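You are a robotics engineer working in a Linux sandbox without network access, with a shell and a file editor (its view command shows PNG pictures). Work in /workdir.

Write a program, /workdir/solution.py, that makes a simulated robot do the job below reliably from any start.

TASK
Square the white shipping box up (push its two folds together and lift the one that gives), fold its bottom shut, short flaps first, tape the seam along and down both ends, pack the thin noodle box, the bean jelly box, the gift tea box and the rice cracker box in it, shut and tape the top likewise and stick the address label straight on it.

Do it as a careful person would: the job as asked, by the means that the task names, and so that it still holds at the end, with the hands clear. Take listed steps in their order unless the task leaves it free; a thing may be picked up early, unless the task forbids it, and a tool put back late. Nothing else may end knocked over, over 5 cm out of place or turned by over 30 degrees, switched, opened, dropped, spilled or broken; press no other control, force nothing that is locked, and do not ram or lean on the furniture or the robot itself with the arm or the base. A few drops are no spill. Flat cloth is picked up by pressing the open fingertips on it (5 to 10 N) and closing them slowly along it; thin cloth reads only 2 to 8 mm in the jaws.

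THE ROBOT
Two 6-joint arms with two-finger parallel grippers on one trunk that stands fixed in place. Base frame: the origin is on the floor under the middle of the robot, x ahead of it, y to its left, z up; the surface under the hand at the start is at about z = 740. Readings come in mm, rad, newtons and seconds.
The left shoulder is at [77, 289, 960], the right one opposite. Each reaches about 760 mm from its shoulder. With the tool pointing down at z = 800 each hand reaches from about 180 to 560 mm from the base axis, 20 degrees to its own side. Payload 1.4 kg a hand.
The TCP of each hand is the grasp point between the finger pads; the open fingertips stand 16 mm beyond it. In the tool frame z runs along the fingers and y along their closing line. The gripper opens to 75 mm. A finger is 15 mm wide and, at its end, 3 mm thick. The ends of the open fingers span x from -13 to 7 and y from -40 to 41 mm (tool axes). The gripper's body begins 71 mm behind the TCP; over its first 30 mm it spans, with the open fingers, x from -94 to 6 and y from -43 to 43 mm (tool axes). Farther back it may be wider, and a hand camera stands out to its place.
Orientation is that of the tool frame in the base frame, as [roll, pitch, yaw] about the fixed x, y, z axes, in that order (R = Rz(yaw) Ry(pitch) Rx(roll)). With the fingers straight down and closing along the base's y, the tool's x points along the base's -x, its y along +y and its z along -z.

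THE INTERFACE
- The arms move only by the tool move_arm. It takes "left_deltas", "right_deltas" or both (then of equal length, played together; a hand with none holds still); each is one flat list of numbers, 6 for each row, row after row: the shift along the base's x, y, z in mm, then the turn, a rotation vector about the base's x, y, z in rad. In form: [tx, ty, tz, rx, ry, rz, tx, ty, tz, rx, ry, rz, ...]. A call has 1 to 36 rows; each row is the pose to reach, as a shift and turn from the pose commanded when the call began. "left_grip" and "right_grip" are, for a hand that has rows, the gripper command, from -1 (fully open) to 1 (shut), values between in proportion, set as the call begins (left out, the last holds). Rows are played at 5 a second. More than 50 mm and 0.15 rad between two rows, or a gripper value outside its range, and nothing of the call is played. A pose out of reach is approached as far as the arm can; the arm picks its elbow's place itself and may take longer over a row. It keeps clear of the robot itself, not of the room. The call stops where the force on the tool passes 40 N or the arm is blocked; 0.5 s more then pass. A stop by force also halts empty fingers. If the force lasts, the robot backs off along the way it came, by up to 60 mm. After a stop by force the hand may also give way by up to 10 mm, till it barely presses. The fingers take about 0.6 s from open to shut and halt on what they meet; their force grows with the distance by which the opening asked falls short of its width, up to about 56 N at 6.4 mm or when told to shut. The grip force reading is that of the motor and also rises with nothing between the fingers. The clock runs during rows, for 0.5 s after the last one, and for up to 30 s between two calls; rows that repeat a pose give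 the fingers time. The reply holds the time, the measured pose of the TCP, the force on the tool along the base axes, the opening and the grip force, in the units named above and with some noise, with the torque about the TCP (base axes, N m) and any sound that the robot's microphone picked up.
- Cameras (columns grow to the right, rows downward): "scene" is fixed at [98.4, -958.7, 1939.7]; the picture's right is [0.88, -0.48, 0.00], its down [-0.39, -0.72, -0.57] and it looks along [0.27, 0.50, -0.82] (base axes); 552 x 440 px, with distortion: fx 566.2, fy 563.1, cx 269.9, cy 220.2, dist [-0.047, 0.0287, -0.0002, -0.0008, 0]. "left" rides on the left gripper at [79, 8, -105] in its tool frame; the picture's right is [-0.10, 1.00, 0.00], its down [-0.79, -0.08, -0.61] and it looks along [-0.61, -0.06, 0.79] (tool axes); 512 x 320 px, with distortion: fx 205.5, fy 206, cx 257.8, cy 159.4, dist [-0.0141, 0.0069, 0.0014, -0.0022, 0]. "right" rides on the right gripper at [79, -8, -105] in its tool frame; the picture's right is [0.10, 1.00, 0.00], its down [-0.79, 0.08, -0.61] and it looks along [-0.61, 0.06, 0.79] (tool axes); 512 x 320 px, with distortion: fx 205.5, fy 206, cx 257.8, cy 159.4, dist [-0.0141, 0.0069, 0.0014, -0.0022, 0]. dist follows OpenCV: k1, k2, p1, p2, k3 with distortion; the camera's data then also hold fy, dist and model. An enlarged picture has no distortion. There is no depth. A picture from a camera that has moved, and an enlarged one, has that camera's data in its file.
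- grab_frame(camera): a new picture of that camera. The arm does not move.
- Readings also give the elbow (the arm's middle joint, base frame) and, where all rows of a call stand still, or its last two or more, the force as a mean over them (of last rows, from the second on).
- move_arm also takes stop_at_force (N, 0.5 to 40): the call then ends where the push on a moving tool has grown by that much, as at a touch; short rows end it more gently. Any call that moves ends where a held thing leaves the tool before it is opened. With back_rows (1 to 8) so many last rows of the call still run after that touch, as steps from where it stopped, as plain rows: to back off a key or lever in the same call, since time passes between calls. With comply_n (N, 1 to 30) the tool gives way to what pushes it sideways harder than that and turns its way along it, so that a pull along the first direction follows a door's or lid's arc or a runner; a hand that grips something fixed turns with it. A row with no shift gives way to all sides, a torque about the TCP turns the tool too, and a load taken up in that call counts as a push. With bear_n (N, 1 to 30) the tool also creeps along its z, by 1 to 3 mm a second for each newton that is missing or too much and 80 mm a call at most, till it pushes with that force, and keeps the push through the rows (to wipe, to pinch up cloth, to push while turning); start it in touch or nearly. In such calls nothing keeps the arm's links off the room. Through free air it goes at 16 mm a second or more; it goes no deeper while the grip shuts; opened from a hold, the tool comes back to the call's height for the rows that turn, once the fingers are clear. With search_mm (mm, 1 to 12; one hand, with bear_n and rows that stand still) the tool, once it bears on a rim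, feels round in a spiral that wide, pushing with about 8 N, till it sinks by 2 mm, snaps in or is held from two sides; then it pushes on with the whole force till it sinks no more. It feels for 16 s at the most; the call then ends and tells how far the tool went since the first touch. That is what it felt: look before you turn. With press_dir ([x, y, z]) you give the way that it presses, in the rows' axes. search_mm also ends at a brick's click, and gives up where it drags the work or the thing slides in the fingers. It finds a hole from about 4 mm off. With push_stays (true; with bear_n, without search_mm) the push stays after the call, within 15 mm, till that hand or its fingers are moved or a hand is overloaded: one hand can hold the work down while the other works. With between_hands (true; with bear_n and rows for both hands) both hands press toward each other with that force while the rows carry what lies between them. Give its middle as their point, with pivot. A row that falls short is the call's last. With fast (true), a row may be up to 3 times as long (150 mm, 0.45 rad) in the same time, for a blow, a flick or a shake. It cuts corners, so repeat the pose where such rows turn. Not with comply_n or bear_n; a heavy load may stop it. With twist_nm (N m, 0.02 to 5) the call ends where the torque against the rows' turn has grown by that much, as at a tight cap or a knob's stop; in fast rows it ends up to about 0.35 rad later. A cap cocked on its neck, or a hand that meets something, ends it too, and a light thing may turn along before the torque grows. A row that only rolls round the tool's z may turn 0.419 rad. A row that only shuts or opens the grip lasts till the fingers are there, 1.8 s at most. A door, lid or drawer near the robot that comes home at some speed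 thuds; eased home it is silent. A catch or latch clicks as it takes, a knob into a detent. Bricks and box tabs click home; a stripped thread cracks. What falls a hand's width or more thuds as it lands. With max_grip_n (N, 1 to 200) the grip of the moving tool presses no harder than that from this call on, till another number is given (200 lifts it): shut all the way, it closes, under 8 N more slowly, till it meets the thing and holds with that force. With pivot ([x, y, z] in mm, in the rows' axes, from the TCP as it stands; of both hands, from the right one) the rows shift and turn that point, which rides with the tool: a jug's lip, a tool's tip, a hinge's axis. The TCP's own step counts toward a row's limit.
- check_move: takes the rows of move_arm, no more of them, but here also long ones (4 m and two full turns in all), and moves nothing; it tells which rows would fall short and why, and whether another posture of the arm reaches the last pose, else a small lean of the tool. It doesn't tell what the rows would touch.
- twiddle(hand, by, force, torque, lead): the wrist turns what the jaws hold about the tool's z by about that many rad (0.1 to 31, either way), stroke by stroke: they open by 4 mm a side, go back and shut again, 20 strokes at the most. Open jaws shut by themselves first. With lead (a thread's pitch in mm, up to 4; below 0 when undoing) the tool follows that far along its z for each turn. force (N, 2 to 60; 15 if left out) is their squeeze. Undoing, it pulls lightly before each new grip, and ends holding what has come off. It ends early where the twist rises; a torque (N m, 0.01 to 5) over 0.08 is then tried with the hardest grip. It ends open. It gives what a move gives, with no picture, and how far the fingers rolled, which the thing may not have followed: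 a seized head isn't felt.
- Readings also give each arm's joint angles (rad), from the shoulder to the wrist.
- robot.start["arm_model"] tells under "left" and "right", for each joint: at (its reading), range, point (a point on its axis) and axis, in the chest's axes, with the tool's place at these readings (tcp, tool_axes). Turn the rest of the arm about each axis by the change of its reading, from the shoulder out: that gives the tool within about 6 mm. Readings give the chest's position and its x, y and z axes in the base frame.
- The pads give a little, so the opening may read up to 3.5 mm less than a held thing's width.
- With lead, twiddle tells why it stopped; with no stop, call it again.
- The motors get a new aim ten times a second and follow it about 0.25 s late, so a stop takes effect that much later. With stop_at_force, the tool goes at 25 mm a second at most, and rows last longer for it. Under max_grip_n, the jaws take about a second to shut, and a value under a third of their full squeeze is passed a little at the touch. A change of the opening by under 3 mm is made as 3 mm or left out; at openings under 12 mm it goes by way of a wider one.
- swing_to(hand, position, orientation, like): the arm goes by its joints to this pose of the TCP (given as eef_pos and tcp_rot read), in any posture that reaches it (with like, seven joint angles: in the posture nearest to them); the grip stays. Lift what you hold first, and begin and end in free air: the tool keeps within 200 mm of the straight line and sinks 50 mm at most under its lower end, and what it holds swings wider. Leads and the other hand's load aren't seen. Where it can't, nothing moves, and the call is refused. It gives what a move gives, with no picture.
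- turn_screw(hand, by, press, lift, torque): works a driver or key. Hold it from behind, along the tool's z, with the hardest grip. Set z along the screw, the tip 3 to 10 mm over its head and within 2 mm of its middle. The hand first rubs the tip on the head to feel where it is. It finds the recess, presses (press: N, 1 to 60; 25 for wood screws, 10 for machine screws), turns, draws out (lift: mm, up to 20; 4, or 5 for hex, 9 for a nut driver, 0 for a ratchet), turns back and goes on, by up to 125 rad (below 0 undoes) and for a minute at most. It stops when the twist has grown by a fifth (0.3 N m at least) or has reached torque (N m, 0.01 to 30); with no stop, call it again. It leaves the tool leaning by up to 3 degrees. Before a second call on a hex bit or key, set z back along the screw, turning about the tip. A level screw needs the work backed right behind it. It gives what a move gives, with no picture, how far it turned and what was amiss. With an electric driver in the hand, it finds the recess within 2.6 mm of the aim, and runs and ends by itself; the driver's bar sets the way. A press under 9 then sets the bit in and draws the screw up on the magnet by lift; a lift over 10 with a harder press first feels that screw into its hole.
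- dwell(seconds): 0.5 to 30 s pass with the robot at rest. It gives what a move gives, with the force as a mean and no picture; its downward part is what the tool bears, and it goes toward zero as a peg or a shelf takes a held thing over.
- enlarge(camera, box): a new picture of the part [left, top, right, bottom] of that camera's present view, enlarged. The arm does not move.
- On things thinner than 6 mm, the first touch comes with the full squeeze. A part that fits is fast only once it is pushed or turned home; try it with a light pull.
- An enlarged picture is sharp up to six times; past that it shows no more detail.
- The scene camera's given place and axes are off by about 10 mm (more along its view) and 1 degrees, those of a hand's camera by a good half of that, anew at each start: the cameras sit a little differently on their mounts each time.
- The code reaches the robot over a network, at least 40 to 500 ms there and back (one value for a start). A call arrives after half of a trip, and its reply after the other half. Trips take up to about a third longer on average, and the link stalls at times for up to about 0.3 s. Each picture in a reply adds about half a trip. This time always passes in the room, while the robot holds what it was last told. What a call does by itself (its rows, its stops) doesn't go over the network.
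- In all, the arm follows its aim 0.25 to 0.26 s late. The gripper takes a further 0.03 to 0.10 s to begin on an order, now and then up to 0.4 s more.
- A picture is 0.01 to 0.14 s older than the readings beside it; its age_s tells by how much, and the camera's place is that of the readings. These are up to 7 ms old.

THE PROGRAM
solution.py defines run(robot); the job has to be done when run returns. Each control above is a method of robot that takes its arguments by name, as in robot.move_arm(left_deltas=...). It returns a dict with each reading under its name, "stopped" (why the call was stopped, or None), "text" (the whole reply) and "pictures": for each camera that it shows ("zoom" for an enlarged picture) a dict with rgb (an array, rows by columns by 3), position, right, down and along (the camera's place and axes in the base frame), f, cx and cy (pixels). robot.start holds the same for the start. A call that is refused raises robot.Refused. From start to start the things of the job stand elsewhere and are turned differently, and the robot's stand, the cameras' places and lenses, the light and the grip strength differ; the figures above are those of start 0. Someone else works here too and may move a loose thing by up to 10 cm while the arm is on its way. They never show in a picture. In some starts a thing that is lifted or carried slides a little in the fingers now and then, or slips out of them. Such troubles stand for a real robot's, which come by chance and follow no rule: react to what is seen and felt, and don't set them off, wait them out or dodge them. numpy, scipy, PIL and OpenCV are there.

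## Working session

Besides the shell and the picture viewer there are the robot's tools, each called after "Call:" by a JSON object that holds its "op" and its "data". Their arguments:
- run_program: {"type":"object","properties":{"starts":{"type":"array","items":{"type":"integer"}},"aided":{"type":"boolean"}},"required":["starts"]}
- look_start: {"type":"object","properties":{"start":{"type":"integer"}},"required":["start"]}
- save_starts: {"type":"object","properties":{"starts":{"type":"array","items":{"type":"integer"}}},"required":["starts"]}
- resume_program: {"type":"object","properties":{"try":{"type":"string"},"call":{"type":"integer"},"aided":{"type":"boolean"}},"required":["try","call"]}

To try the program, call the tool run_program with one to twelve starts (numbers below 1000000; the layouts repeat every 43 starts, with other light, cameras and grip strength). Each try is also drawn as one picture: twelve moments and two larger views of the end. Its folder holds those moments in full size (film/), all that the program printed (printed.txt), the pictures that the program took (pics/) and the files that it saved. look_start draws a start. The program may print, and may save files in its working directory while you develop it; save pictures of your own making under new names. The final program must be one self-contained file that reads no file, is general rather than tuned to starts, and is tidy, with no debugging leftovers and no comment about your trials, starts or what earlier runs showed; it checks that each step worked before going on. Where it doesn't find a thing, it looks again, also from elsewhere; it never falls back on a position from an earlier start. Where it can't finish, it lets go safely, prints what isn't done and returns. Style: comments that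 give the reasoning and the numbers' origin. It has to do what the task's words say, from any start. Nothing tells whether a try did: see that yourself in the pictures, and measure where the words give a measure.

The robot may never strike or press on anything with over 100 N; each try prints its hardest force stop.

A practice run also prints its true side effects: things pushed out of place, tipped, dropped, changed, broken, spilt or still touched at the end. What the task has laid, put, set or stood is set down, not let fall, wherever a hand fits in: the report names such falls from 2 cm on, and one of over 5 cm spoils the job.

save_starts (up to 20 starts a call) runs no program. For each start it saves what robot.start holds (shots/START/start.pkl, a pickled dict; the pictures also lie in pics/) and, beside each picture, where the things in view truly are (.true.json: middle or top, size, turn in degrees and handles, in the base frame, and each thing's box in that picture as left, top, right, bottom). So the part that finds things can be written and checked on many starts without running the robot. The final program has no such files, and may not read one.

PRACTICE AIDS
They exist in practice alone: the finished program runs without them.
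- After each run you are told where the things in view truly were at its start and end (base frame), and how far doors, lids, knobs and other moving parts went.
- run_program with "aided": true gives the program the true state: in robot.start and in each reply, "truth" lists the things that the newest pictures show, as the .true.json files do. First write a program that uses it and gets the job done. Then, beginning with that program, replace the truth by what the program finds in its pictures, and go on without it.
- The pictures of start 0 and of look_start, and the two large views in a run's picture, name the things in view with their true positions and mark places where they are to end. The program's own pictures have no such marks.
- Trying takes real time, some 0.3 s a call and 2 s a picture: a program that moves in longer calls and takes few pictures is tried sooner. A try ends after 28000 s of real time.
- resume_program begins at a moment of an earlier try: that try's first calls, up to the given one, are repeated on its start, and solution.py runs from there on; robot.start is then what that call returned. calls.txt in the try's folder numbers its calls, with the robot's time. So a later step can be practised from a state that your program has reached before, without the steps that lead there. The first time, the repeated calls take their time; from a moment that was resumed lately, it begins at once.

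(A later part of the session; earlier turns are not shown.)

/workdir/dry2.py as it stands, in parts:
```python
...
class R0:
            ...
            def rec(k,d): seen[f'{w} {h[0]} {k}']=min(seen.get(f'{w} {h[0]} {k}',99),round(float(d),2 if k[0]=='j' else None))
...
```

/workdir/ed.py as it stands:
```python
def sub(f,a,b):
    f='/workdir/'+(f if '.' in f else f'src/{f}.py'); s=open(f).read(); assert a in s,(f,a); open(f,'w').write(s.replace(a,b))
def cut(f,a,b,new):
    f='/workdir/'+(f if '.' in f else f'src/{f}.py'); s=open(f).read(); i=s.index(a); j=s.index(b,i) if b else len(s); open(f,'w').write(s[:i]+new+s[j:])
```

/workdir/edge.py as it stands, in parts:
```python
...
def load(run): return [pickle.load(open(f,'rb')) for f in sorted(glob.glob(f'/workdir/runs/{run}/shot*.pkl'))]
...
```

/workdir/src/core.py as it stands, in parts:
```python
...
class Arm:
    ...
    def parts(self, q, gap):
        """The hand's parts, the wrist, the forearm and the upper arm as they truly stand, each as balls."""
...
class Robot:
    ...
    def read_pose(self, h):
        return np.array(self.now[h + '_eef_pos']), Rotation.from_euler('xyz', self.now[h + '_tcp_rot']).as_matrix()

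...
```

```bash
cd /workdir && cat dev2.py dry2.py ed.py d.sh r.sh lg.sh pick.py
```

```text
"""development wrapper for the src modules"""
import sys; sys.path.insert(0,'/workdir/src')
from steps3 import *
import glob, pickle, os, time, traceback
np.set_printoptions(precision=1,suppress=True,linewidth=220)
_log=[None]
def log(*a):
    if _log[0] is None: _log[0]=open('log.txt','a')
    print(*a,file=_log[0],flush=True)
def dev(Base):
  class Dev(Base):
    def __init__(s,robot,state=None):
        if state is None: s.calls=0; s.truth={}; Base.__init__(s,robot); s.see(robot.start); s.scene=robot.start['pictures']['scene']
        else: s.__dict__.update(pickle.load(open(state,'rb'))); s.robot=robot
        s.shots=0
    def see(s,r):
        s.fresh=set()
        for t in r.get('truth') or []: k=t['name'].replace('white shipping ',''); s.truth[k]=t; s.fresh.add(k)
    def call(s,name,**a):
        r=Base.call(s,name,**a); s.calls+=1; s.see(r)
        for l in r['text'].split('\n'):
            if l.startswith('heard'): log('   ~',l,'call',s.calls)
        if name=='move_arm':
            with open('moves.txt','a') as f:
                w=[x for x in traceback.extract_stack() if '/src/steps' in x.filename or 'survey' in x.filename][-1:]
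                print(s.calls,s.now['clock'],*[f'{x.name}:{x.lineno}' for x in w],*[f"{h[0]} tip={s.tip(h)} d={s.read_pose(h)[0]-s.told[h][0]} F={s.force(h)} g={s.gap(h)}" for h in HANDS if h+'_deltas' in a],r['stopped'] or '',file=f)
        if name in ('grab_frame','enlarge'):
            pic=dict(r['pictures']['zoom' if name=='enlarge' else a['camera']]); pic['cam']=a['camera']
            pic['tag']='>'.join(f.name for f in traceback.extract_stack()[:-1] if '/src/' in f.filename and f.name not in ('look','<listcomp>'))[-40:]
            pic['state']={k:v for k,v in s.now.items() if k not in ('pictures','arm_model')}; pic['truth']=dict(s.truth); pic['fresh']=s.fresh; pic['error']={h:s.arm[h].error for h in HANDS}; pic['load']={h:s.arm[h].load for h in HANDS}; pic['call']=s.calls
            pickle.dump(pic,open(f'shot{s.shots:03d}.pkl','wb')); s.shots+=1
        return r
    trace=()
    def move(s,*a,**k):
        Base.move(s,*a,**k)
        w=traceback.extract_stack()[-2]
        if w.name in s.trace: s.note(f'{w.name}:{w.lineno}',*[f"{h[0]} {s.tip(h)} e={s.pose(h)[0]-s.goal(h)[0]}" for h in HANDS if h in k],truth=True)
    def save(s,name):
        pickle.dump({k:v for k,v in s.__dict__.items() if k!='robot'},open(name+'.ck','wb')); log('## checkpoint',name,'call',s.calls,'t',s.now['clock'])
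    def note(s,*a,truth=False,look=False,zoom=None):
        log(f"[{s.calls} {s.now['clock']:.0f}s]",*[round(x,2) if isinstance(x,float) else x for x in a])
        if look: s.look(look)
        if truth:
            s.zoom(zoom if zoom is not None else vec(*getattr(s,'station',(400,-250))[:2],820),520); s.angles(); s.tell(a[0])
    def tell(s,tag):
        T=s.truth; g=lambda k:(np.int32(T[k].get('centre',T[k].get('top'))).tolist(),int(T[k]['yaw']),T[k].get('tilt')) if k in s.fresh else None
        if 'gun' in tag:
            log('      true gun',g('blue tape gun'),'expected',s.pose('right')[0]+s.pose('right')[1]@TAPING.in_tool(29*Z) if s.arm['right'].load[0] else '','gap',s.gap('right'))
        if tag=='packed': log('      true',[g(k) for k in GOODS])
        if tag in('band','label off'): log('      true label',g('address label'))
        if tag in('box','flat','pinch','top'):
            P=lambda k:vec(*T[k]['centre']); F=s.fresh
            if {'box left wall','box right wall'}<=F: log('      true box',(P('box left wall')+P('box right wall'))/2,round(heading(P('box right wall')-P('box left wall')),1))
    def rep(s,tag='',hs=HANDS):
        for h in ([hs] if isinstance(hs,str) else hs):
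            p,R=s.pose(h); g,G=s.goal(h)
            log(f"{tag} t={s.now['clock']} {h[0]} tip={s.tip(h)} e={p-g} er={np.degrees(logm(R@G.T))} F={s.force(h)} g={s.gap(h)}")
    def shot(s,cam='scene'): s.call('grab_frame',camera=cam)
    def zoom(s,p,size=300):
        c=s.scene; d=np.array(p)-c['position']; z=d@c['along']; u=c['cx']+c['f']*(d@c['right'])/z; v=c['cy']+c['f']*(d@c['down'])/z; k=size/2*c['f']/z
        s.call('enlarge',camera='scene',box=[int(x) for x in (max(0,u-k*1.25),max(0,v-k),min(552,u+k*1.25),min(440,v+k))])
    def angles(s,tag=''):
        log('   ang',tag,' '.join(f"{k.replace('box ','').replace(' flap','').replace(' bottom','B').replace(' top','T').replace(' wall','W')}={t['now']:.0f}" for k,t in sorted(s.truth.items()) if 'now' in t and k in s.fresh),
            *[(k,t.get('centre',t.get('top')),t['yaw'],t.get('tilt')) for k,t in s.truth.items() if k in s.fresh and k=='box'])
  return Dev
def auto(robot,last=99,trace=(),first=None):
    """goes on from whichever checkpoint s<k> has the present clock"""
    if robot.start['clock']<1: return go(robot,None,0,last,trace)
    for f in sorted(glob.glob('/workdir/runs/*/s*.ck'),reverse=True):
        n=pickle.load(open(f,'rb'))['now']
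        if abs(n['clock']-robot.start['clock'])<3 and all(np.abs(np.subtract(n[h+'_joint angles'],robot.start[h+'_joint angles'])).max()<0.006 for h in HANDS) and abs(n['chest position'][0]-robot.start['chest position'][0])<0.5:
            log('from',f); return go(robot,f[len('/workdir/runs/'):-3],first if first is not None else int(os.path.basename(f)[1:-3])+1,last,trace)
    log('no checkpoint')
def go(robot,ck=None,first=0,last=99,trace=()):
    """runs the steps first..last; ck = checkpoint file of an earlier try"""
    b=dev(Job)(robot,ck and f'/workdir/runs/{ck}.ck'); b.trace=trace
    for k,(name,step) in enumerate(b.steps()):
        if first<=k<=last:
            log('==',k,name)
            try: step()
            except Exception as e:
                log('FAILED',name,repr(e)[:300],' '.join(f'{f.name}:{f.lineno}' for f in traceback.extract_tb(e.__traceback__) if '/src/' in f.filename))
                b.note('end',truth=True); b.shot(); return b
            b.save(f's{k}')
    log('DONE'); return b
def resumed(robot,run):
    """the checkpoint of that run whose clock is the present one"""
    for f in glob.glob(f'/workdir/runs/{run}/*.ck'):
        if abs(pickle.load(open(f,'rb'))['now']['clock']-robot.start['clock'])<3: return f[len('/workdir/runs/'):-3]
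"""dry run with perfectly following arms on the truth of the saved starts; finders return what was expected"""
import sys,os,traceback,json,glob; sys.path.insert(0,'/workdir'); os.chdir('/tmp')
from dev2 import *
import dev2
dev2._log[0]=sys.stdout
def things(n):
    T={}
    for f in glob.glob(f'/workdir/shots/{n}/pics/*.true.json'):
        for t in json.load(open(f))['things']: T[t['name'].replace('white shipping ','')]=t
    return T
GUNS={0:(460,-657,2),4:(537,-591,20),7:(519,-696,27),9:(531,-660,-3),11:(445,-567,-1),14:(526,-670,1)}
EDGES={0:252,4:291,7:270,9:258,11:153,14:300}
class R0:
    Refused=KeyError
    def __init__(s,n): s.start=pickle.load(open(f'/workdir/shots/{n}/start.pkl','rb'))
def make(n,verbose=False):
    b=dev(Job)(R0(n)); seen={}; b.tight=seen; b.time=0; T=things(n); C=type(b)
    if 'box' in T: b.flat=vec(*T['box']['centre'][:2],T['box']['yaw'])
    else:
        k=[k for k in ('box back wall','box left wall','box right wall') if k in T][0]; t=T[k]; u=unit(cross(Z,vec(*t['axis'])*[1,1,0])); u*=-np.sign(u[1])
        b.flat=vec(*(vec(*t['centre'])-{'box back wall':170,'box left wall':-35,'box right wall':205}[k]*u)[:2],heading(u))
    b.goods={k:Block((*T[k]['centre'][:2],T[k]['yaw']),GOODS[k][0]) for k in GOODS}; t=T['address label']; b.label=vec(*t['centre'][:2],t['yaw']+90)
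    low=min(x.outline()[:,0].min() for x in b.obstacles()+[flat_block(b.flat)])
    b.edge=EDGES.get(n,min(low-25,300)); b.gun=vec(*GUNS.get(n,(*(flat_block(b.flat).at(0)[:2]*[0,1]+[b.edge+240,-360]),10)))
    def play(s,tracks,grip=None,**o):
        s.time+=max(len(t) for t in tracks.values())/5+0.9
        st=[f for f in traceback.extract_stack() if 'steps' in f.filename or 'survey' in f.filename]; w=f'{st[-1].name}:{st[-1].lineno}'; names=[f.name for f in st]
        for h,t in tracks.items():
            s.aim[h],s.push[h]=t[-1]; q=np.zeros(7); q[Arm.JOINTS]=t[-1][0]; s.now[h+'_joint angles']=q
            if grip and h in grip: s.now[h+'_finger_gap']=max(37.5*(1-grip[h]),0 if not o else 21 if 'take_gun' in names else s.goods[s.current].size[1] if 'take' in names else 3)
            r=s.arm[h].range; Q=np.array([x[0] for x in t]); room=np.minimum(Q-r[:,0],r[:,1]-Q).min(0)
            def rec(k,d): seen[f'{w} {h[0]} {k}']=min(seen.get(f'{w} {h[0]} {k}',99),round(float(d),2 if k[0]=='j' else None))
            if names[-1]=='rest' and len(st)>1: w=f'{st[-2].name}:{st[-2].lineno}r'
            if room.min()<0.02: rec('j%d'%(room.argmin()+1),room.min())
            if not s.collide: continue
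            O={k.split()[1]:v for k,v in s.goods.items() if not(k==s.current and {'take','put','hand_on','put_in','draw_near'}&set(names))}
            if 'take_label' not in names: O['feeder']=s.obstacles()[0]
            if not any('gun' in k for k in names) and not s.arm['right'].load[0]: O.update({f'gun{i}':x for i,x in enumerate(gun_blocks(s.gun))})
            if hasattr(s,'box') and (sys._getframe(1).f_code.co_name=='swing' or {'hand_on','draw_near','take','take_gun','lay_gun'}&set(names)) and not(names[-1]=='rest' and {'turn_by','tumble'}&set(names)): O['box']=s.box
            for q in Q[::2]:
                parts=s.arm[h].parts(q,s.gap(h)); B=np.vstack(parts[:7])
                for k,o_ in O.items():
                    d=(o_.distance(B[:,:3])-B[:,3]).min()
                    if d<3: rec(k,d)
                P=np.vstack(parts[2:7]); d=(P[:,2]-P[:,3]).min()-TABLE
                if d<6: rec('table',d)
                d=(np.maximum.reduce([B[:,0]-170,B[:,2]-890,np.abs(B[:,1])-440])-B[:,3]).min()
                if d<3: rec('plate',d)
                o2='left' if h=='right' else 'right'
                if len(tracks)==1 or q is Q[-1]:
                    A=np.vstack(s.arm[o2].parts(s.aim[o2],s.gap(o2)))[::3]; B=B[::3]; d=(np.linalg.norm(A[:,None,:3]-B[:,:3],axis=2)-A[:,3:]-B[:,3]).min()
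                    if d<0: rec('arm',d)
                    A=np.vstack(s.arm[o2].parts(s.aim[o2],s.gap(o2))[5:]); B=np.vstack(parts[3:4]+parts[5:]); d=(np.linalg.norm(A[:,None,:3]-B[:,:3],axis=2)-A[:,3:]-B[:,3]).min()
                    if d<22: rec('ARM',d)
    C.play=play; C.look=lambda s,*a:[]; C.save=lambda *a:None; b.current=None; b.collide=True
    C.note=lambda s,*a,**k:verbose and print('  ',*a)
    C.find_gun=lambda s,v,near=None:near; C.find_label=C.find_gun; C.find_item=lambda s,n,v,near:s.goods[n]; C.check_goods=lambda *a:None
    C.find_flat=lambda s,*a:s.flat; C.find=lambda s,*a:s.box; C.follow_box=lambda *a:1
    t0=C.tumble
    def tu(s,*a): t0(s,*a); s.state={TUBE:STANDING,BOTTOM_UP:LYING,LYING:OPEN}[s.state]
    C.tumble=tu; b.state=TUBE; b.strips=0
    def tp(s): s.strips+=1; return (True,True,s.strips%2==0,s.strips%2==0)
    C.taped=tp; C.lid_is_flat=lambda *a:True
    def fb(s,*states):
        if s.state not in states: s.state=states[0]
        state=s.state; s.box=Block(s.box.pose,state.size); s.shear=0
        if state is TUBE and not hasattr(s,'again'): s.shear=15; s.again=1
        if state is STANDING and not hasattr(s,'once'): s.box=Block(s.box.pose+[65,0,3],state.size); s.once=1
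        return state
    C.find_box=fb
    d0,n0=C.drag,C.next_move
    def drag(s,g,**w):
        d0(s,g,**w); sh={h:(x[4][0]-x[3][0])[:2] for h,x in w.items()}; s.plan+=str(len(w))
        if len(w)==2:
            p={h:(x[3][0]+TIP*x[3][1][:,2])[:2]+sh[h] for h,x in w.items()}; yaw=heading(p['right']-p['left'])
            s.flat=np.r_[(p['right']+p['left'])/2-85*turn(Z,yaw)[:2,0],yaw]
        elif 'right' in w: s.flat=s.flat+[*sh['right'],0]
        else: i=s.goods[s.current]; s.goods[s.current]=Block(i.pose+[*sh['left'],0],i.size)
    def nm(s): r=n0(s); s.current=r[1]; s.plan+=r[0].__name__[0]+r[1].split()[1][0]+' '; return r
    b.plan=''; C.drag,C.next_move=drag,nm; b.rest(); b.time=0
    return b
def go(b,which=None):
    for k,(name,step) in enumerate(b.steps()):
        if k and (which is None or k in which):
            try: step()
            except Trouble as e: return f'{name}: {e} '+' '.join(f'{f.name}:{f.lineno}' for f in traceback.extract_tb(e.__traceback__) if 'steps' in f.filename)
    return 'ok'
if __name__=='__main__':
    for n in [int(a) for a in sys.argv[1:] if a!='v'] or range(20):
        b=make(n,'v' in sys.argv); t=time.time(); r=go(b)
        print(n,r,round(b.time),b.station,getattr(b,'parking',''),b.plan,'; '.join(f'{k} {v}' for k,v in b.tight.items()),f'({time.time()-t:.0f}s)',flush=True)
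def sub(f,a,b):
    f='/workdir/'+(f if '.' in f else f'src/{f}.py'); s=open(f).read(); assert a in s,(f,a); open(f,'w').write(s.replace(a,b))
def cut(f,a,b,new):
    f='/workdir/'+(f if '.' in f else f'src/{f}.py'); s=open(f).read(); i=s.index(a); j=s.index(b,i) if b else len(s); open(f,'w').write(s[:i]+new+s[j:])
#!/bin/bash
cd /workdir; export OMP_NUM_THREADS=1 OPENBLAS_NUM_THREADS=1; python3 dry2.py 0 1 2 3 4 5 6 7 8 9 > /tmp/m1.txt 2>&1 &
timeout 570 python3 dry2.py 10 11 12 13 14 15 16 17 18 19 > /tmp/m2.txt 2>&1; wait; cat /tmp/m1.txt /tmp/m2.txt | cut -c1-${W:-420}
#!/bin/bash
# r.sh [run] [idx] [cols] [w]
cd /workdir; R=$(ls -d runs/${1:-}* | tail -1); [ "$1" = "-" ] && R=$(ls -d runs/* | tail -1)
sed -e 's/np.int64//g; s/array//g; s/  */ /g; s/[a-z]*T=-*[012] //g; s/backW=[0-9]* //; s/leftW=[0-9]* //; s/fold_short_flaps/fsf/' $R/log.txt | sed -n "/${F:-.}/,\$p" | grep -v "${X:-^$}" | cut -c1-${C:-190} | head -${N:-60}; python3 mont.py $(basename $R) ${2:--} ${3:-4} ${4:-400}
#!/bin/bash
# lg.sh RUN 'regex' : matching log lines of all starts of a run
cd /workdir/runs; for d in $1*; do echo "--- $d"; grep -aE "$2" $d/log.txt | sed -e 's/np.int64//g; s/array//g; s/  */ /g' | cut -c1-${C:-170} | tail -${N:-60}; done
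"""pick.py RUN s:regex[:max] ... -> v/a.png of the shots whose 'cam tag' matches"""
import glob,pickle,cv2,re,sys,os,numpy as np
ims=[]; W=int(os.environ.get('W',400)); K=int(os.environ.get('K',4)); H=W*4//5
for a in sys.argv[2:]:
    s,rx,*n=a.split(':'); P=[pickle.load(open(f,'rb')) for f in sorted(glob.glob(f'/workdir/runs/{sys.argv[1]}_start{s}/shot*.pkl'))]
    P=[p for p in P if re.search(rx,f"{p['cam']} {p['tag']} {p['call']}")]
    if n: P=P[:int(n[0])] if int(n[0])>0 else P[int(n[0]):]
    for p in P:
        h=min(H,W*p['rgb'].shape[0]//p['rgb'].shape[1]); im=np.zeros((H,W,3),np.uint8); im[:h]=cv2.resize(p['rgb'],(W,h),interpolation=cv2.INTER_AREA)[...,::-1]
        cv2.putText(im,f"{s} {p['call']} {p['tag'][-22:]}",(3,14),0,0.5,(0,255,255),1); ims.append(im)
while len(ims)%K: ims.append(ims[0]*0)
cv2.imwrite('/workdir/v/a.png',np.vstack([np.hstack(ims[i:i+K]) for i in range(0,len(ims),K)]))
```

```bash
cd /workdir
ls runs/073_start2 | head -80 | tr '\n' ' '; tail -12 runs/073_start2/log.txt | cut -c1-250; tail -12 runs/073_start2/moves.txt | cut -c1-220; grep -n "def spin" -A32 src_072/steps2.py; grep -a "checkpoint strip" runs/073*/log.txt
```

```text
calls.txt film film.png log.txt moves.txt pics printed.txt s0.ck s1.ck s2.ck s3.ck s4.ck shot000.pkl shot001.pkl shot002.pkl shot003.pkl shot004.pkl shot005.pkl shot006.pkl shot007.pkl shot008.pkl shot009.pkl shot010.pkl shot011.pkl shot012.pkl shot013.pkl shot014.pkl shot015.pkl shot016.pkl shot017.pkl shot018.pkl shot019.pkl shot020.pkl shot021.pkl shot022.pkl shot023.pkl shot024.pkl shot025.pkl shot026.pkl shot027.pkl shot028.pkl shot029.pkl shot030.pkl shot031.pkl shot032.pkl shot033.pkl shot034.pkl shot035.pkl shot036.pkl shot037.pkl shot038.pkl shot039.pkl shot040.pkl shot041.pkl shot042.pkl shot043.pkl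 shot044.pkl shot045.pkl shot046.pkl shot047.pkl shot048.pkl shot049.pkl shot050.pkl shot051.pkl shot052.pkl shot053.pkl shot054.pkl shot055.pkl shot056.pkl shot057.pkl shot058.pkl shot059.pkl shot060.pkl shot061.pkl shot062.pkl shot063.pkl shot064.pkl solution.py    ang  backB=35 backW=90 frontB=28 frontT=0 leftB=85 rightB=86 rightT=-0 rightW=90 ('box', [319.0, -229.0, 876.0], -88.0, 90)
[175 305s]    find the carton (array([ 401.7, -230.9,  -89. ,    0. ]), 129, 292, 30)
[181 327s] pressed 1.39 -4.44
[183 333s]    find the tape gun (array([ 311.2, -692.6,    5.3,    0. ]), 37, 49, 22)
[191 349s] gun up
   ang  backB=90 backT=1 backW=90 frontB=90 leftB=90 leftT=1 leftW=90 rightB=90 ('box', [320.0, -229.0, 876.0], -88.0, 90)
      true gun ([416, -527, 1005], 92, 90) expected [ 405.6 -528.4 1005.7] gap 21.8
   ~ heard: rip, rip, rip call 197
   ~ heard: snap, thud call 198
FAILED taping the bottom Trouble('stopped in row 7 (right hand): the held thing left the tool; the commanded pose is now the measured one') <lambda>:245 tape:273 stroke:201 move:338 play:289
[198 360s] end
   ang  backB=90 backT=1 backW=90 frontB=90 frontT=1 leftB=90 leftT=1 leftW=90 rightB=90 ('box', [320.0, -217.0, 876.0], -88.0, 90)
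185 335.6 take_gun:141 r tip=[ 264.1 -713.8  796.9] d=[-1.3  0.7 -2.1] F=[-1.8  6.6  1.2] g=64.0 
186 336.3 take_gun:141 r tip=[ 265.9 -715.6  799.3] d=[ 0.7 -0.5  4. ] F=[-0.5  3.7  0.3] g=64.0 
187 337.1 take_gun:141 r tip=[ 265.  -715.8  798.8] d=[-0.3  0.2  2.1] F=[ 0.1  0.4 -0.1] g=64.0 
188 338.6 take_gun:142 r tip=[ 265.7 -716.5  759.4] d=[ -0.3  -2.  -37.1] F=[ 0.2 -0.3  0.8] g=64.0 
189 340.8 take_gun:143 r tip=[ 264.9 -716.4  758.2] d=[-0.2 -1.4  2. ] F=[-1.   2.5  0.8] g=21.8 
190 343.4 fetch_gun:179 r tip=[ 264.9 -715.2  897. ] d=[  3.6   2.  143.4] F=[-1.2  8.2 -6.1] g=21.8 
191 348.7 stroke:193 r tip=[ 421.2 -532.3 1056.7] d=[135.3 191.3 121.8] F=[ 3.  -6.3 -1.9] g=21.8 
194 350.3 stroke:196 r tip=[ 420.5 -489.4 1035.9] d=[ -5.1  39.  -45. ] F=[ 1.5 -3.7 -1.6] g=21.8 
195 351.0 stroke:197 r tip=[ 421.  -489.1 1035. ] d=[ -4.9   0.5 -23.2] F=[-1.5 -1.  -4. ] g=21.8 
196 352.2 stroke:198 r tip=[ 421.4 -474.2 1036. ] d=[ -5.4  16.6 -23. ] F=[ 1.8 -1.9 -3. ] g=21.8 
197 357.3 stroke:200 r tip=[ 420.8 -464.2 1107.6] d=[-4.2 11.  48.7] F=[-0.4 -0.2 -8.8] g=21.8 
198 359.6 stroke:201 r tip=[ 423.4 -436.2 1148.8] d=[ 0.9 28.9 18. ] F=[-0.2 -0.6 -0.2] g=0.0 stopped in row 7 (right hand): the held thing left the tool; the commanded pose is now the measured one
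186:    def spin(self, state, yaw):
187-        """Turns the shut carton clockwise by about a quarter, to this yaw: the hands push opposite walls, each near its leading corner."""
188-        box = self.box
189-        n = max((box.u, box.v, -box.u, -box.v), key=lambda d: d @ turn(Z, 170)[:, 0])
190-        half, lever = (LONG / 2 + 2, 55) if abs(n @ box.u) > 0.9 else (WIDE / 2 + 4, 85)
191-        by = -((box.yaw - yaw) % 180)
192-        shift = Block(self.station, box.size).c - box.c
193-
194-        def at(h, lean, s, off=0.0, up=0.0):
195-            out = turn(Z, s * by) @ n * -SIDE[h]
196-            p = box.at(0, 0, -22) + s * shift + half * out + lever * cross(out, Z)
197-            p, R = against(p, out, self.outward(h, p, lean, None if h == 'left' else -out), box.at(0)[2])
198-            return p + off * out + up * Z, R
199-
200-        way = lambda h, lean: ([at(h, lean, 0, 18, 50), at(h, lean, 0, 18)] + [at(h, lean, s) for s in np.linspace(0, 1, 7)]
201-                               + [at(h, lean, 1, 18), at(h, lean, 1, 18, 50)])
202-        ways = {h: way(h, *self.choose(h, lambda lean: way(h, lean), [(lean,) for lean in leans]))
203-                for h, leans in (('left', (40, 50, 60, 70)), ('right', (0, 10, 20, 30, 40)))}
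204-        self.swing(**{h: w[0] for h, w in ways.items()}, grip={'left': 1, 'right': 1})
205-        self.move(**{h: w[1:] for h, w in ways.items()}, speed=70)
206-        self.rest()
207-        self.find_box(state, guess=(*self.station[:2], yaw))
208-
209-    def tape(self, state):
210-        """The gun reaches only the right end, so the seam gets two overlapping strips, with a half turn between them."""
211-        self.fetch_gun()
212-        self.stroke(-95)
213-        self.park_gun()
214-        self.find_box(state)
215-        self.note('strip', truth=True)  #dev
216-        self.save(f'strip{state.size[2]:.0f}')  #dev
217-        for yaw in (0, -90):
218-            self.spin(state, yaw)
runs/073_start1/log.txt:## checkpoint strip189 call 218 t 405.8
runs/073_start12/log.txt:## checkpoint strip189 call 212 t 414.8
runs/073_start3/log.txt:## checkpoint strip189 call 212 t 415.7
runs/073_start4/log.txt:## checkpoint strip189 call 254 t 511.2
runs/073_start7/log.txt:## checkpoint strip189 call 220 t 451.2
```

```bash
cd /workdir && python3 pick.py 073 '2:scene:-2' '15:scene:-2' && python3 - <<'E'
import pickle,glob
for s in (2,15):
    p=pickle.load(open(sorted(glob.glob(f'/workdir/runs/073_start{s}/shot*.pkl'))[-1],'rb'))
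    print([ (k,v) for k,v in p['truth'].items() if 'gun' in k or 'tape' in k])
E
```

```text
[('blue tape gun', {'name': 'blue tape gun', 'centre': [414.0, -457.0, 1056.0], 'size': [307.0, 125.0, 58.0], 'yaw': 93.0, 'tilt': 90, 'foot_top_z': [891.0, 1221.0], 'handles': [[416.0, -483.0, 1147.0]]})]
[('blue tape gun', {'name': 'blue tape gun', 'centre': [446.0, -502.0, 769.0], 'size': [307.0, 125.0, 58.0], 'yaw': 3.0, 'tilt': 0, 'foot_top_z': [740.0, 798.0], 'handles': [[354.0, -525.0, 769.0]]})]
```

View /workdir/v/a.png

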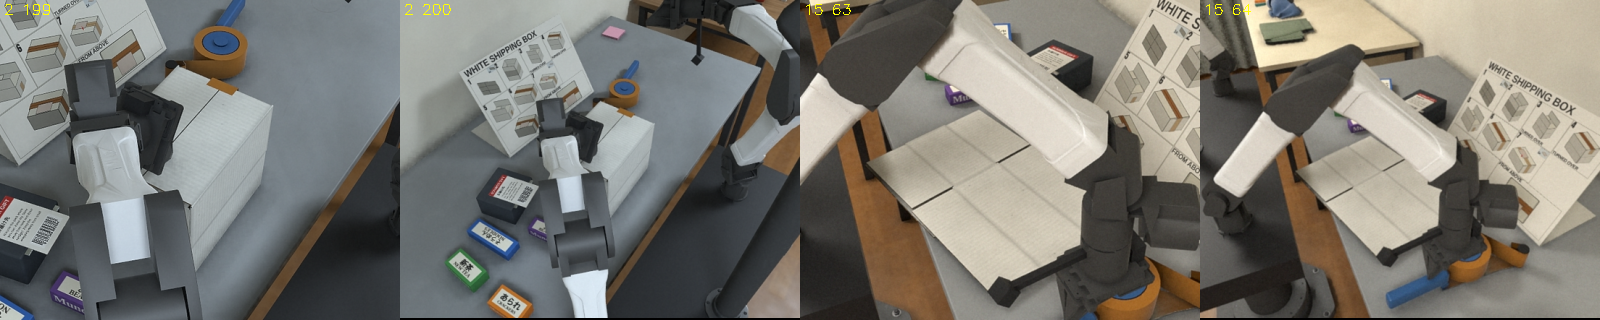

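```bash
cd /workdir && ls runs/073_start2/film runs/073_start2/pics | tail -22 | tr '\n' ' '; cat runs/073_start2/printed.txt | tail; tail -3 runs/073_start2/calls.txt | cut -c1-300; python3 - <<'E'
import pickle,cv2,glob,numpy as np
p=pickle.load(open('/workdir/runs/073_start2/shot063.pkl','rb')); q=pickle.load(open('/workdir/runs/073_start2/shot064.pkl','rb'))
print(p['rgb'].shape,q['rgb'].shape,q['position'])
a=cv2.resize(q['rgb'][40:220,230:410],(540,540),interpolation=cv2.INTER_CUBIC)[...,::-1]
s=cv2.imread(sorted(glob.glob('/workdir/runs/073_start2/film/*'))[0]); print(s.shape)
cv2.imwrite('/workdir/v/a.png',np.hstack([a,cv2.resize(s,(int(540*s.shape[1]/s.shape[0]),540))]))
E
```

```text
169_left.json 169_left.png 170_right.json 170_right.png 181_left.json 181_left.png 204_zoom.json 204_zoom.png 205_left.json 205_left.png 206_right.json 206_right.png 215_right.json 215_right.png 225_right.json 225_right.png 226_zoom.json 226_zoom.png 233_zoom.json 233_zoom.png 234_scene.json 234_scene.png 198 359.6 s move_arm
199 359.6 s enlarge
200 359.7 s grab_frame
(443, 552, 3) (440, 552, 3) [  -4.1  412.1 1680.8]
(400, 640, 3)
```

View /workdir/v/a.png

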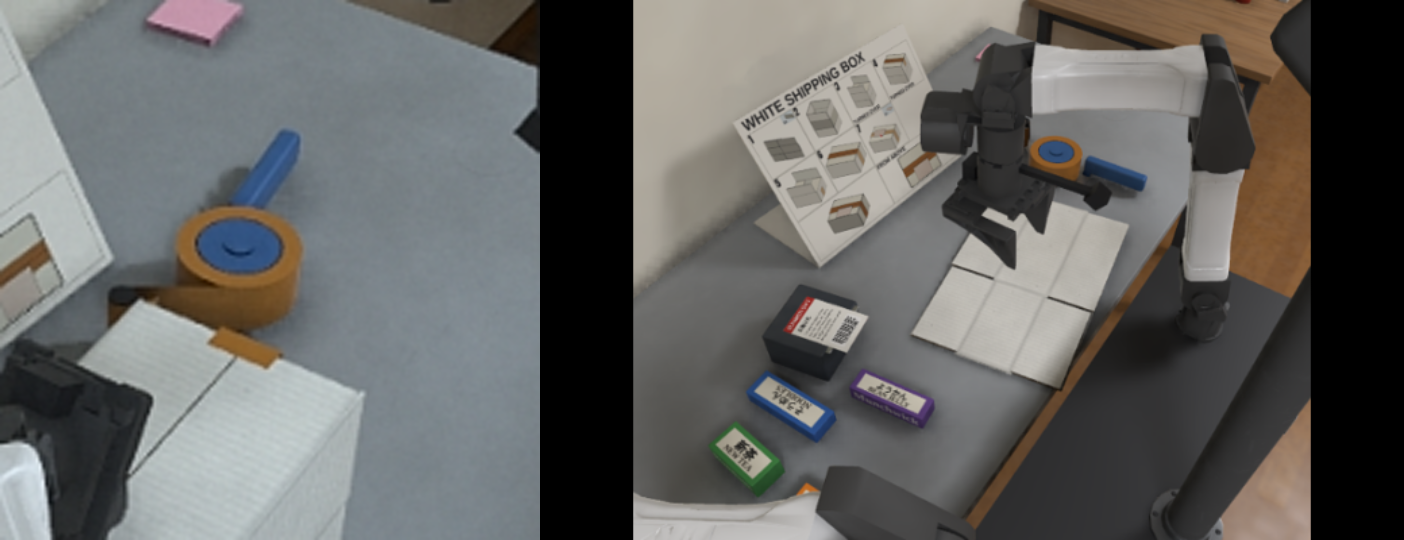

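```bash
cd /workdir && python3 - <<'E'
from ed import *
cut('dry2.py',"                o2='left' if h=='right' else 'right'","    C.play=play","""        if s.collide:
            for k in list(range(0,max(len(t) for t in tracks.values()),2))+[999]:
                P={h:s.arm[h].parts(tracks[h][min(k,len(tracks[h])-1)][0] if h in tracks else s.aim[h],s.gap(h)) for h in HANDS}
                far=lambda A,B:(np.linalg.norm(A[:,None,:3]-B[:,:3],axis=2)-A[:,3:]-B[:,3]).min()
                d=far(np.vstack(P['left'])[::3],np.vstack(P['right'])[::3])
                if d<0: rec('arm',d)
                d=min(far(np.vstack(P[a][5:]),np.vstack(P[b][3:4]+P[b][5:])) for a,b in (HANDS,HANDS[::-1]))
                if d<28: rec('ARM',d)
""")
sub('dev2.py',"d={s.read_pose(h)[0]-s.told[h][0]}","d={s.read_pose(h)[0]-s.told[h][0]-a[h+'_deltas'][-6:-3]}")
E
W=330 ./d.sh
```

```text
0 ok 1085 [ 400. -255.  -90.] [ 270.4 -714.5    0. ] 2hn pn pj pt hc pc  turn_by:229 r ARM 18; turn_by:230 r ARM 19; turn_by:229 r arm -12; turn_by:230 r arm -5 (8s)
1 ok 1140 [ 400. -235.  -90.] [ 312.6 -690.     6. ] 2hn pn hj pj ht pt hc pc   (8s)
2 ok 1126 [ 400. -235.  -90.] [ 312.6 -689.9    6. ] 2hn pn hj pj ht pt hc pc   (8s)
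3 ok 1102 [ 400. -235.  -90.] [ 312.5 -690.1    6. ] 2hn pn pj ht pt hc pc   (8s)
4 ok 1104 [ 406. -265.  -90.] [ 332.1 -730.5    6. ] 2hn pn hj pj ht pt pc  crack_open:282 l j3 0.0; turn_by:229 r ARM 12; turn_by:230 r ARM 12; turn_by:229 r arm -19; turn_by:230 r arm -13 (8s)
5 ok 1146 [ 400. -255.  -90.] [ 297.8 -716.5    3. ] 2pj ht pt hc pc dn 1hn pn  turn_by:229 r ARM 18; turn_by:230 r ARM 19; turn_by:229 r arm -12; turn_by:230 r arm -5 (8s)
6 ok 1137 [ 400. -235.  -90.] [ 312.4 -689.9    6. ] 2hn pn hj pj ht pt hc pc   (8s)
7 ok 1084 [ 400. -275.  -90.] [ 303.5 -730.2    3. ] 2pj hn pn ht pt pc  crack_open:282 l j3 0.0; turn_by:229 r ARM 6; turn_by:230 r ARM 6; turn_by:229 r arm -24; turn_by:230 r arm -15 (9s)
8 ok 1088 [ 400. -275.  -90.] [ 248.3 -724.7   -3. ] 2hn pn pj pt hc pc  turn_by:229 r ARM 6; turn_by:230 r ARM 6; turn_by:229 r arm -24; turn_by:230 r arm -15 (8s)
9 ok 1115 [ 400. -265.  -90.] [ 297.7 -716.3    3. ] 2hn pn pj ht pt hc pc  at_folds:261 r j4 0.02; turn_by:229 r ARM 13; turn_by:230 r ARM 12; turn_by:229 r arm -18; turn_by:230 r arm -10 (8s)
10 ok 1108 [ 400. -245.  -90.] [ 291.5 -702.6    3. ] 2hn pn pj ht pt hc pc  turn_by:229 r ARM 24; turn_by:230 r ARM 26; turn_by:229 r arm -6 (8s)
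11 ok 1113 [ 400. -265.  -90.] [ 270.4 -714.2    0. ] 2hn pn pj ht pt hc pc  at_folds:261 r j4 0.02; turn_by:229 r ARM 13; turn_by:230 r ARM 13; turn_by:229 r arm -18; turn_by:230 r arm -10 (8s)
12 ok 1100 [ 400. -235.  -90.] [ 312.5 -690.     6. ] 2hn pn pj ht pt hc pc   (8s)
13 ok 1111 [ 400. -255.  -90.] [ 270.4 -714.2    0. ] 2hn pn hj pj pt hc pc  turn_by:229 r ARM 18; turn_by:230 r ARM 19; turn_by:229 r arm -12; turn_by:230 r arm -5 (8s)
14 ok 1104 [ 415. -265.  -90.] [ 332.2 -730.4    6. ] 2hn pn pj ht pt hc pc  turn_by:229 r ARM 10; turn_by:230 r ARM 12; turn_by:229 r arm -19; turn_by:230 r arm -16 (8s)
15 ok 1136 [ 400. -235.  -90.] [ 312.5 -690.2    6. ] 2hn pn hj pj ht pt hc pc   (8s)
16 ok 1141 [ 415. -235.  -90.] [ 319.  -703.7    6. ] 2hn pn hj pj ht pt hc pc  turn_by:229 r ARM 26 (8s)
17 ok 1103 [ 400. -235.  -90.] [ 312.5 -690.     6. ] 2pj hn pn ht pt hc pc   (8s)
18 ok 1136 [ 400. -235.  -90.] [ 312.5 -690.     6. ] 2hn pn hj pj ht pt hc pc   (8s)
19 ok 1162 [ 400. -235.  -90.] [ 312.6 -690.1    6. ] 2hn pn ht pt hc pc dj 1hj pj   (8s)
```

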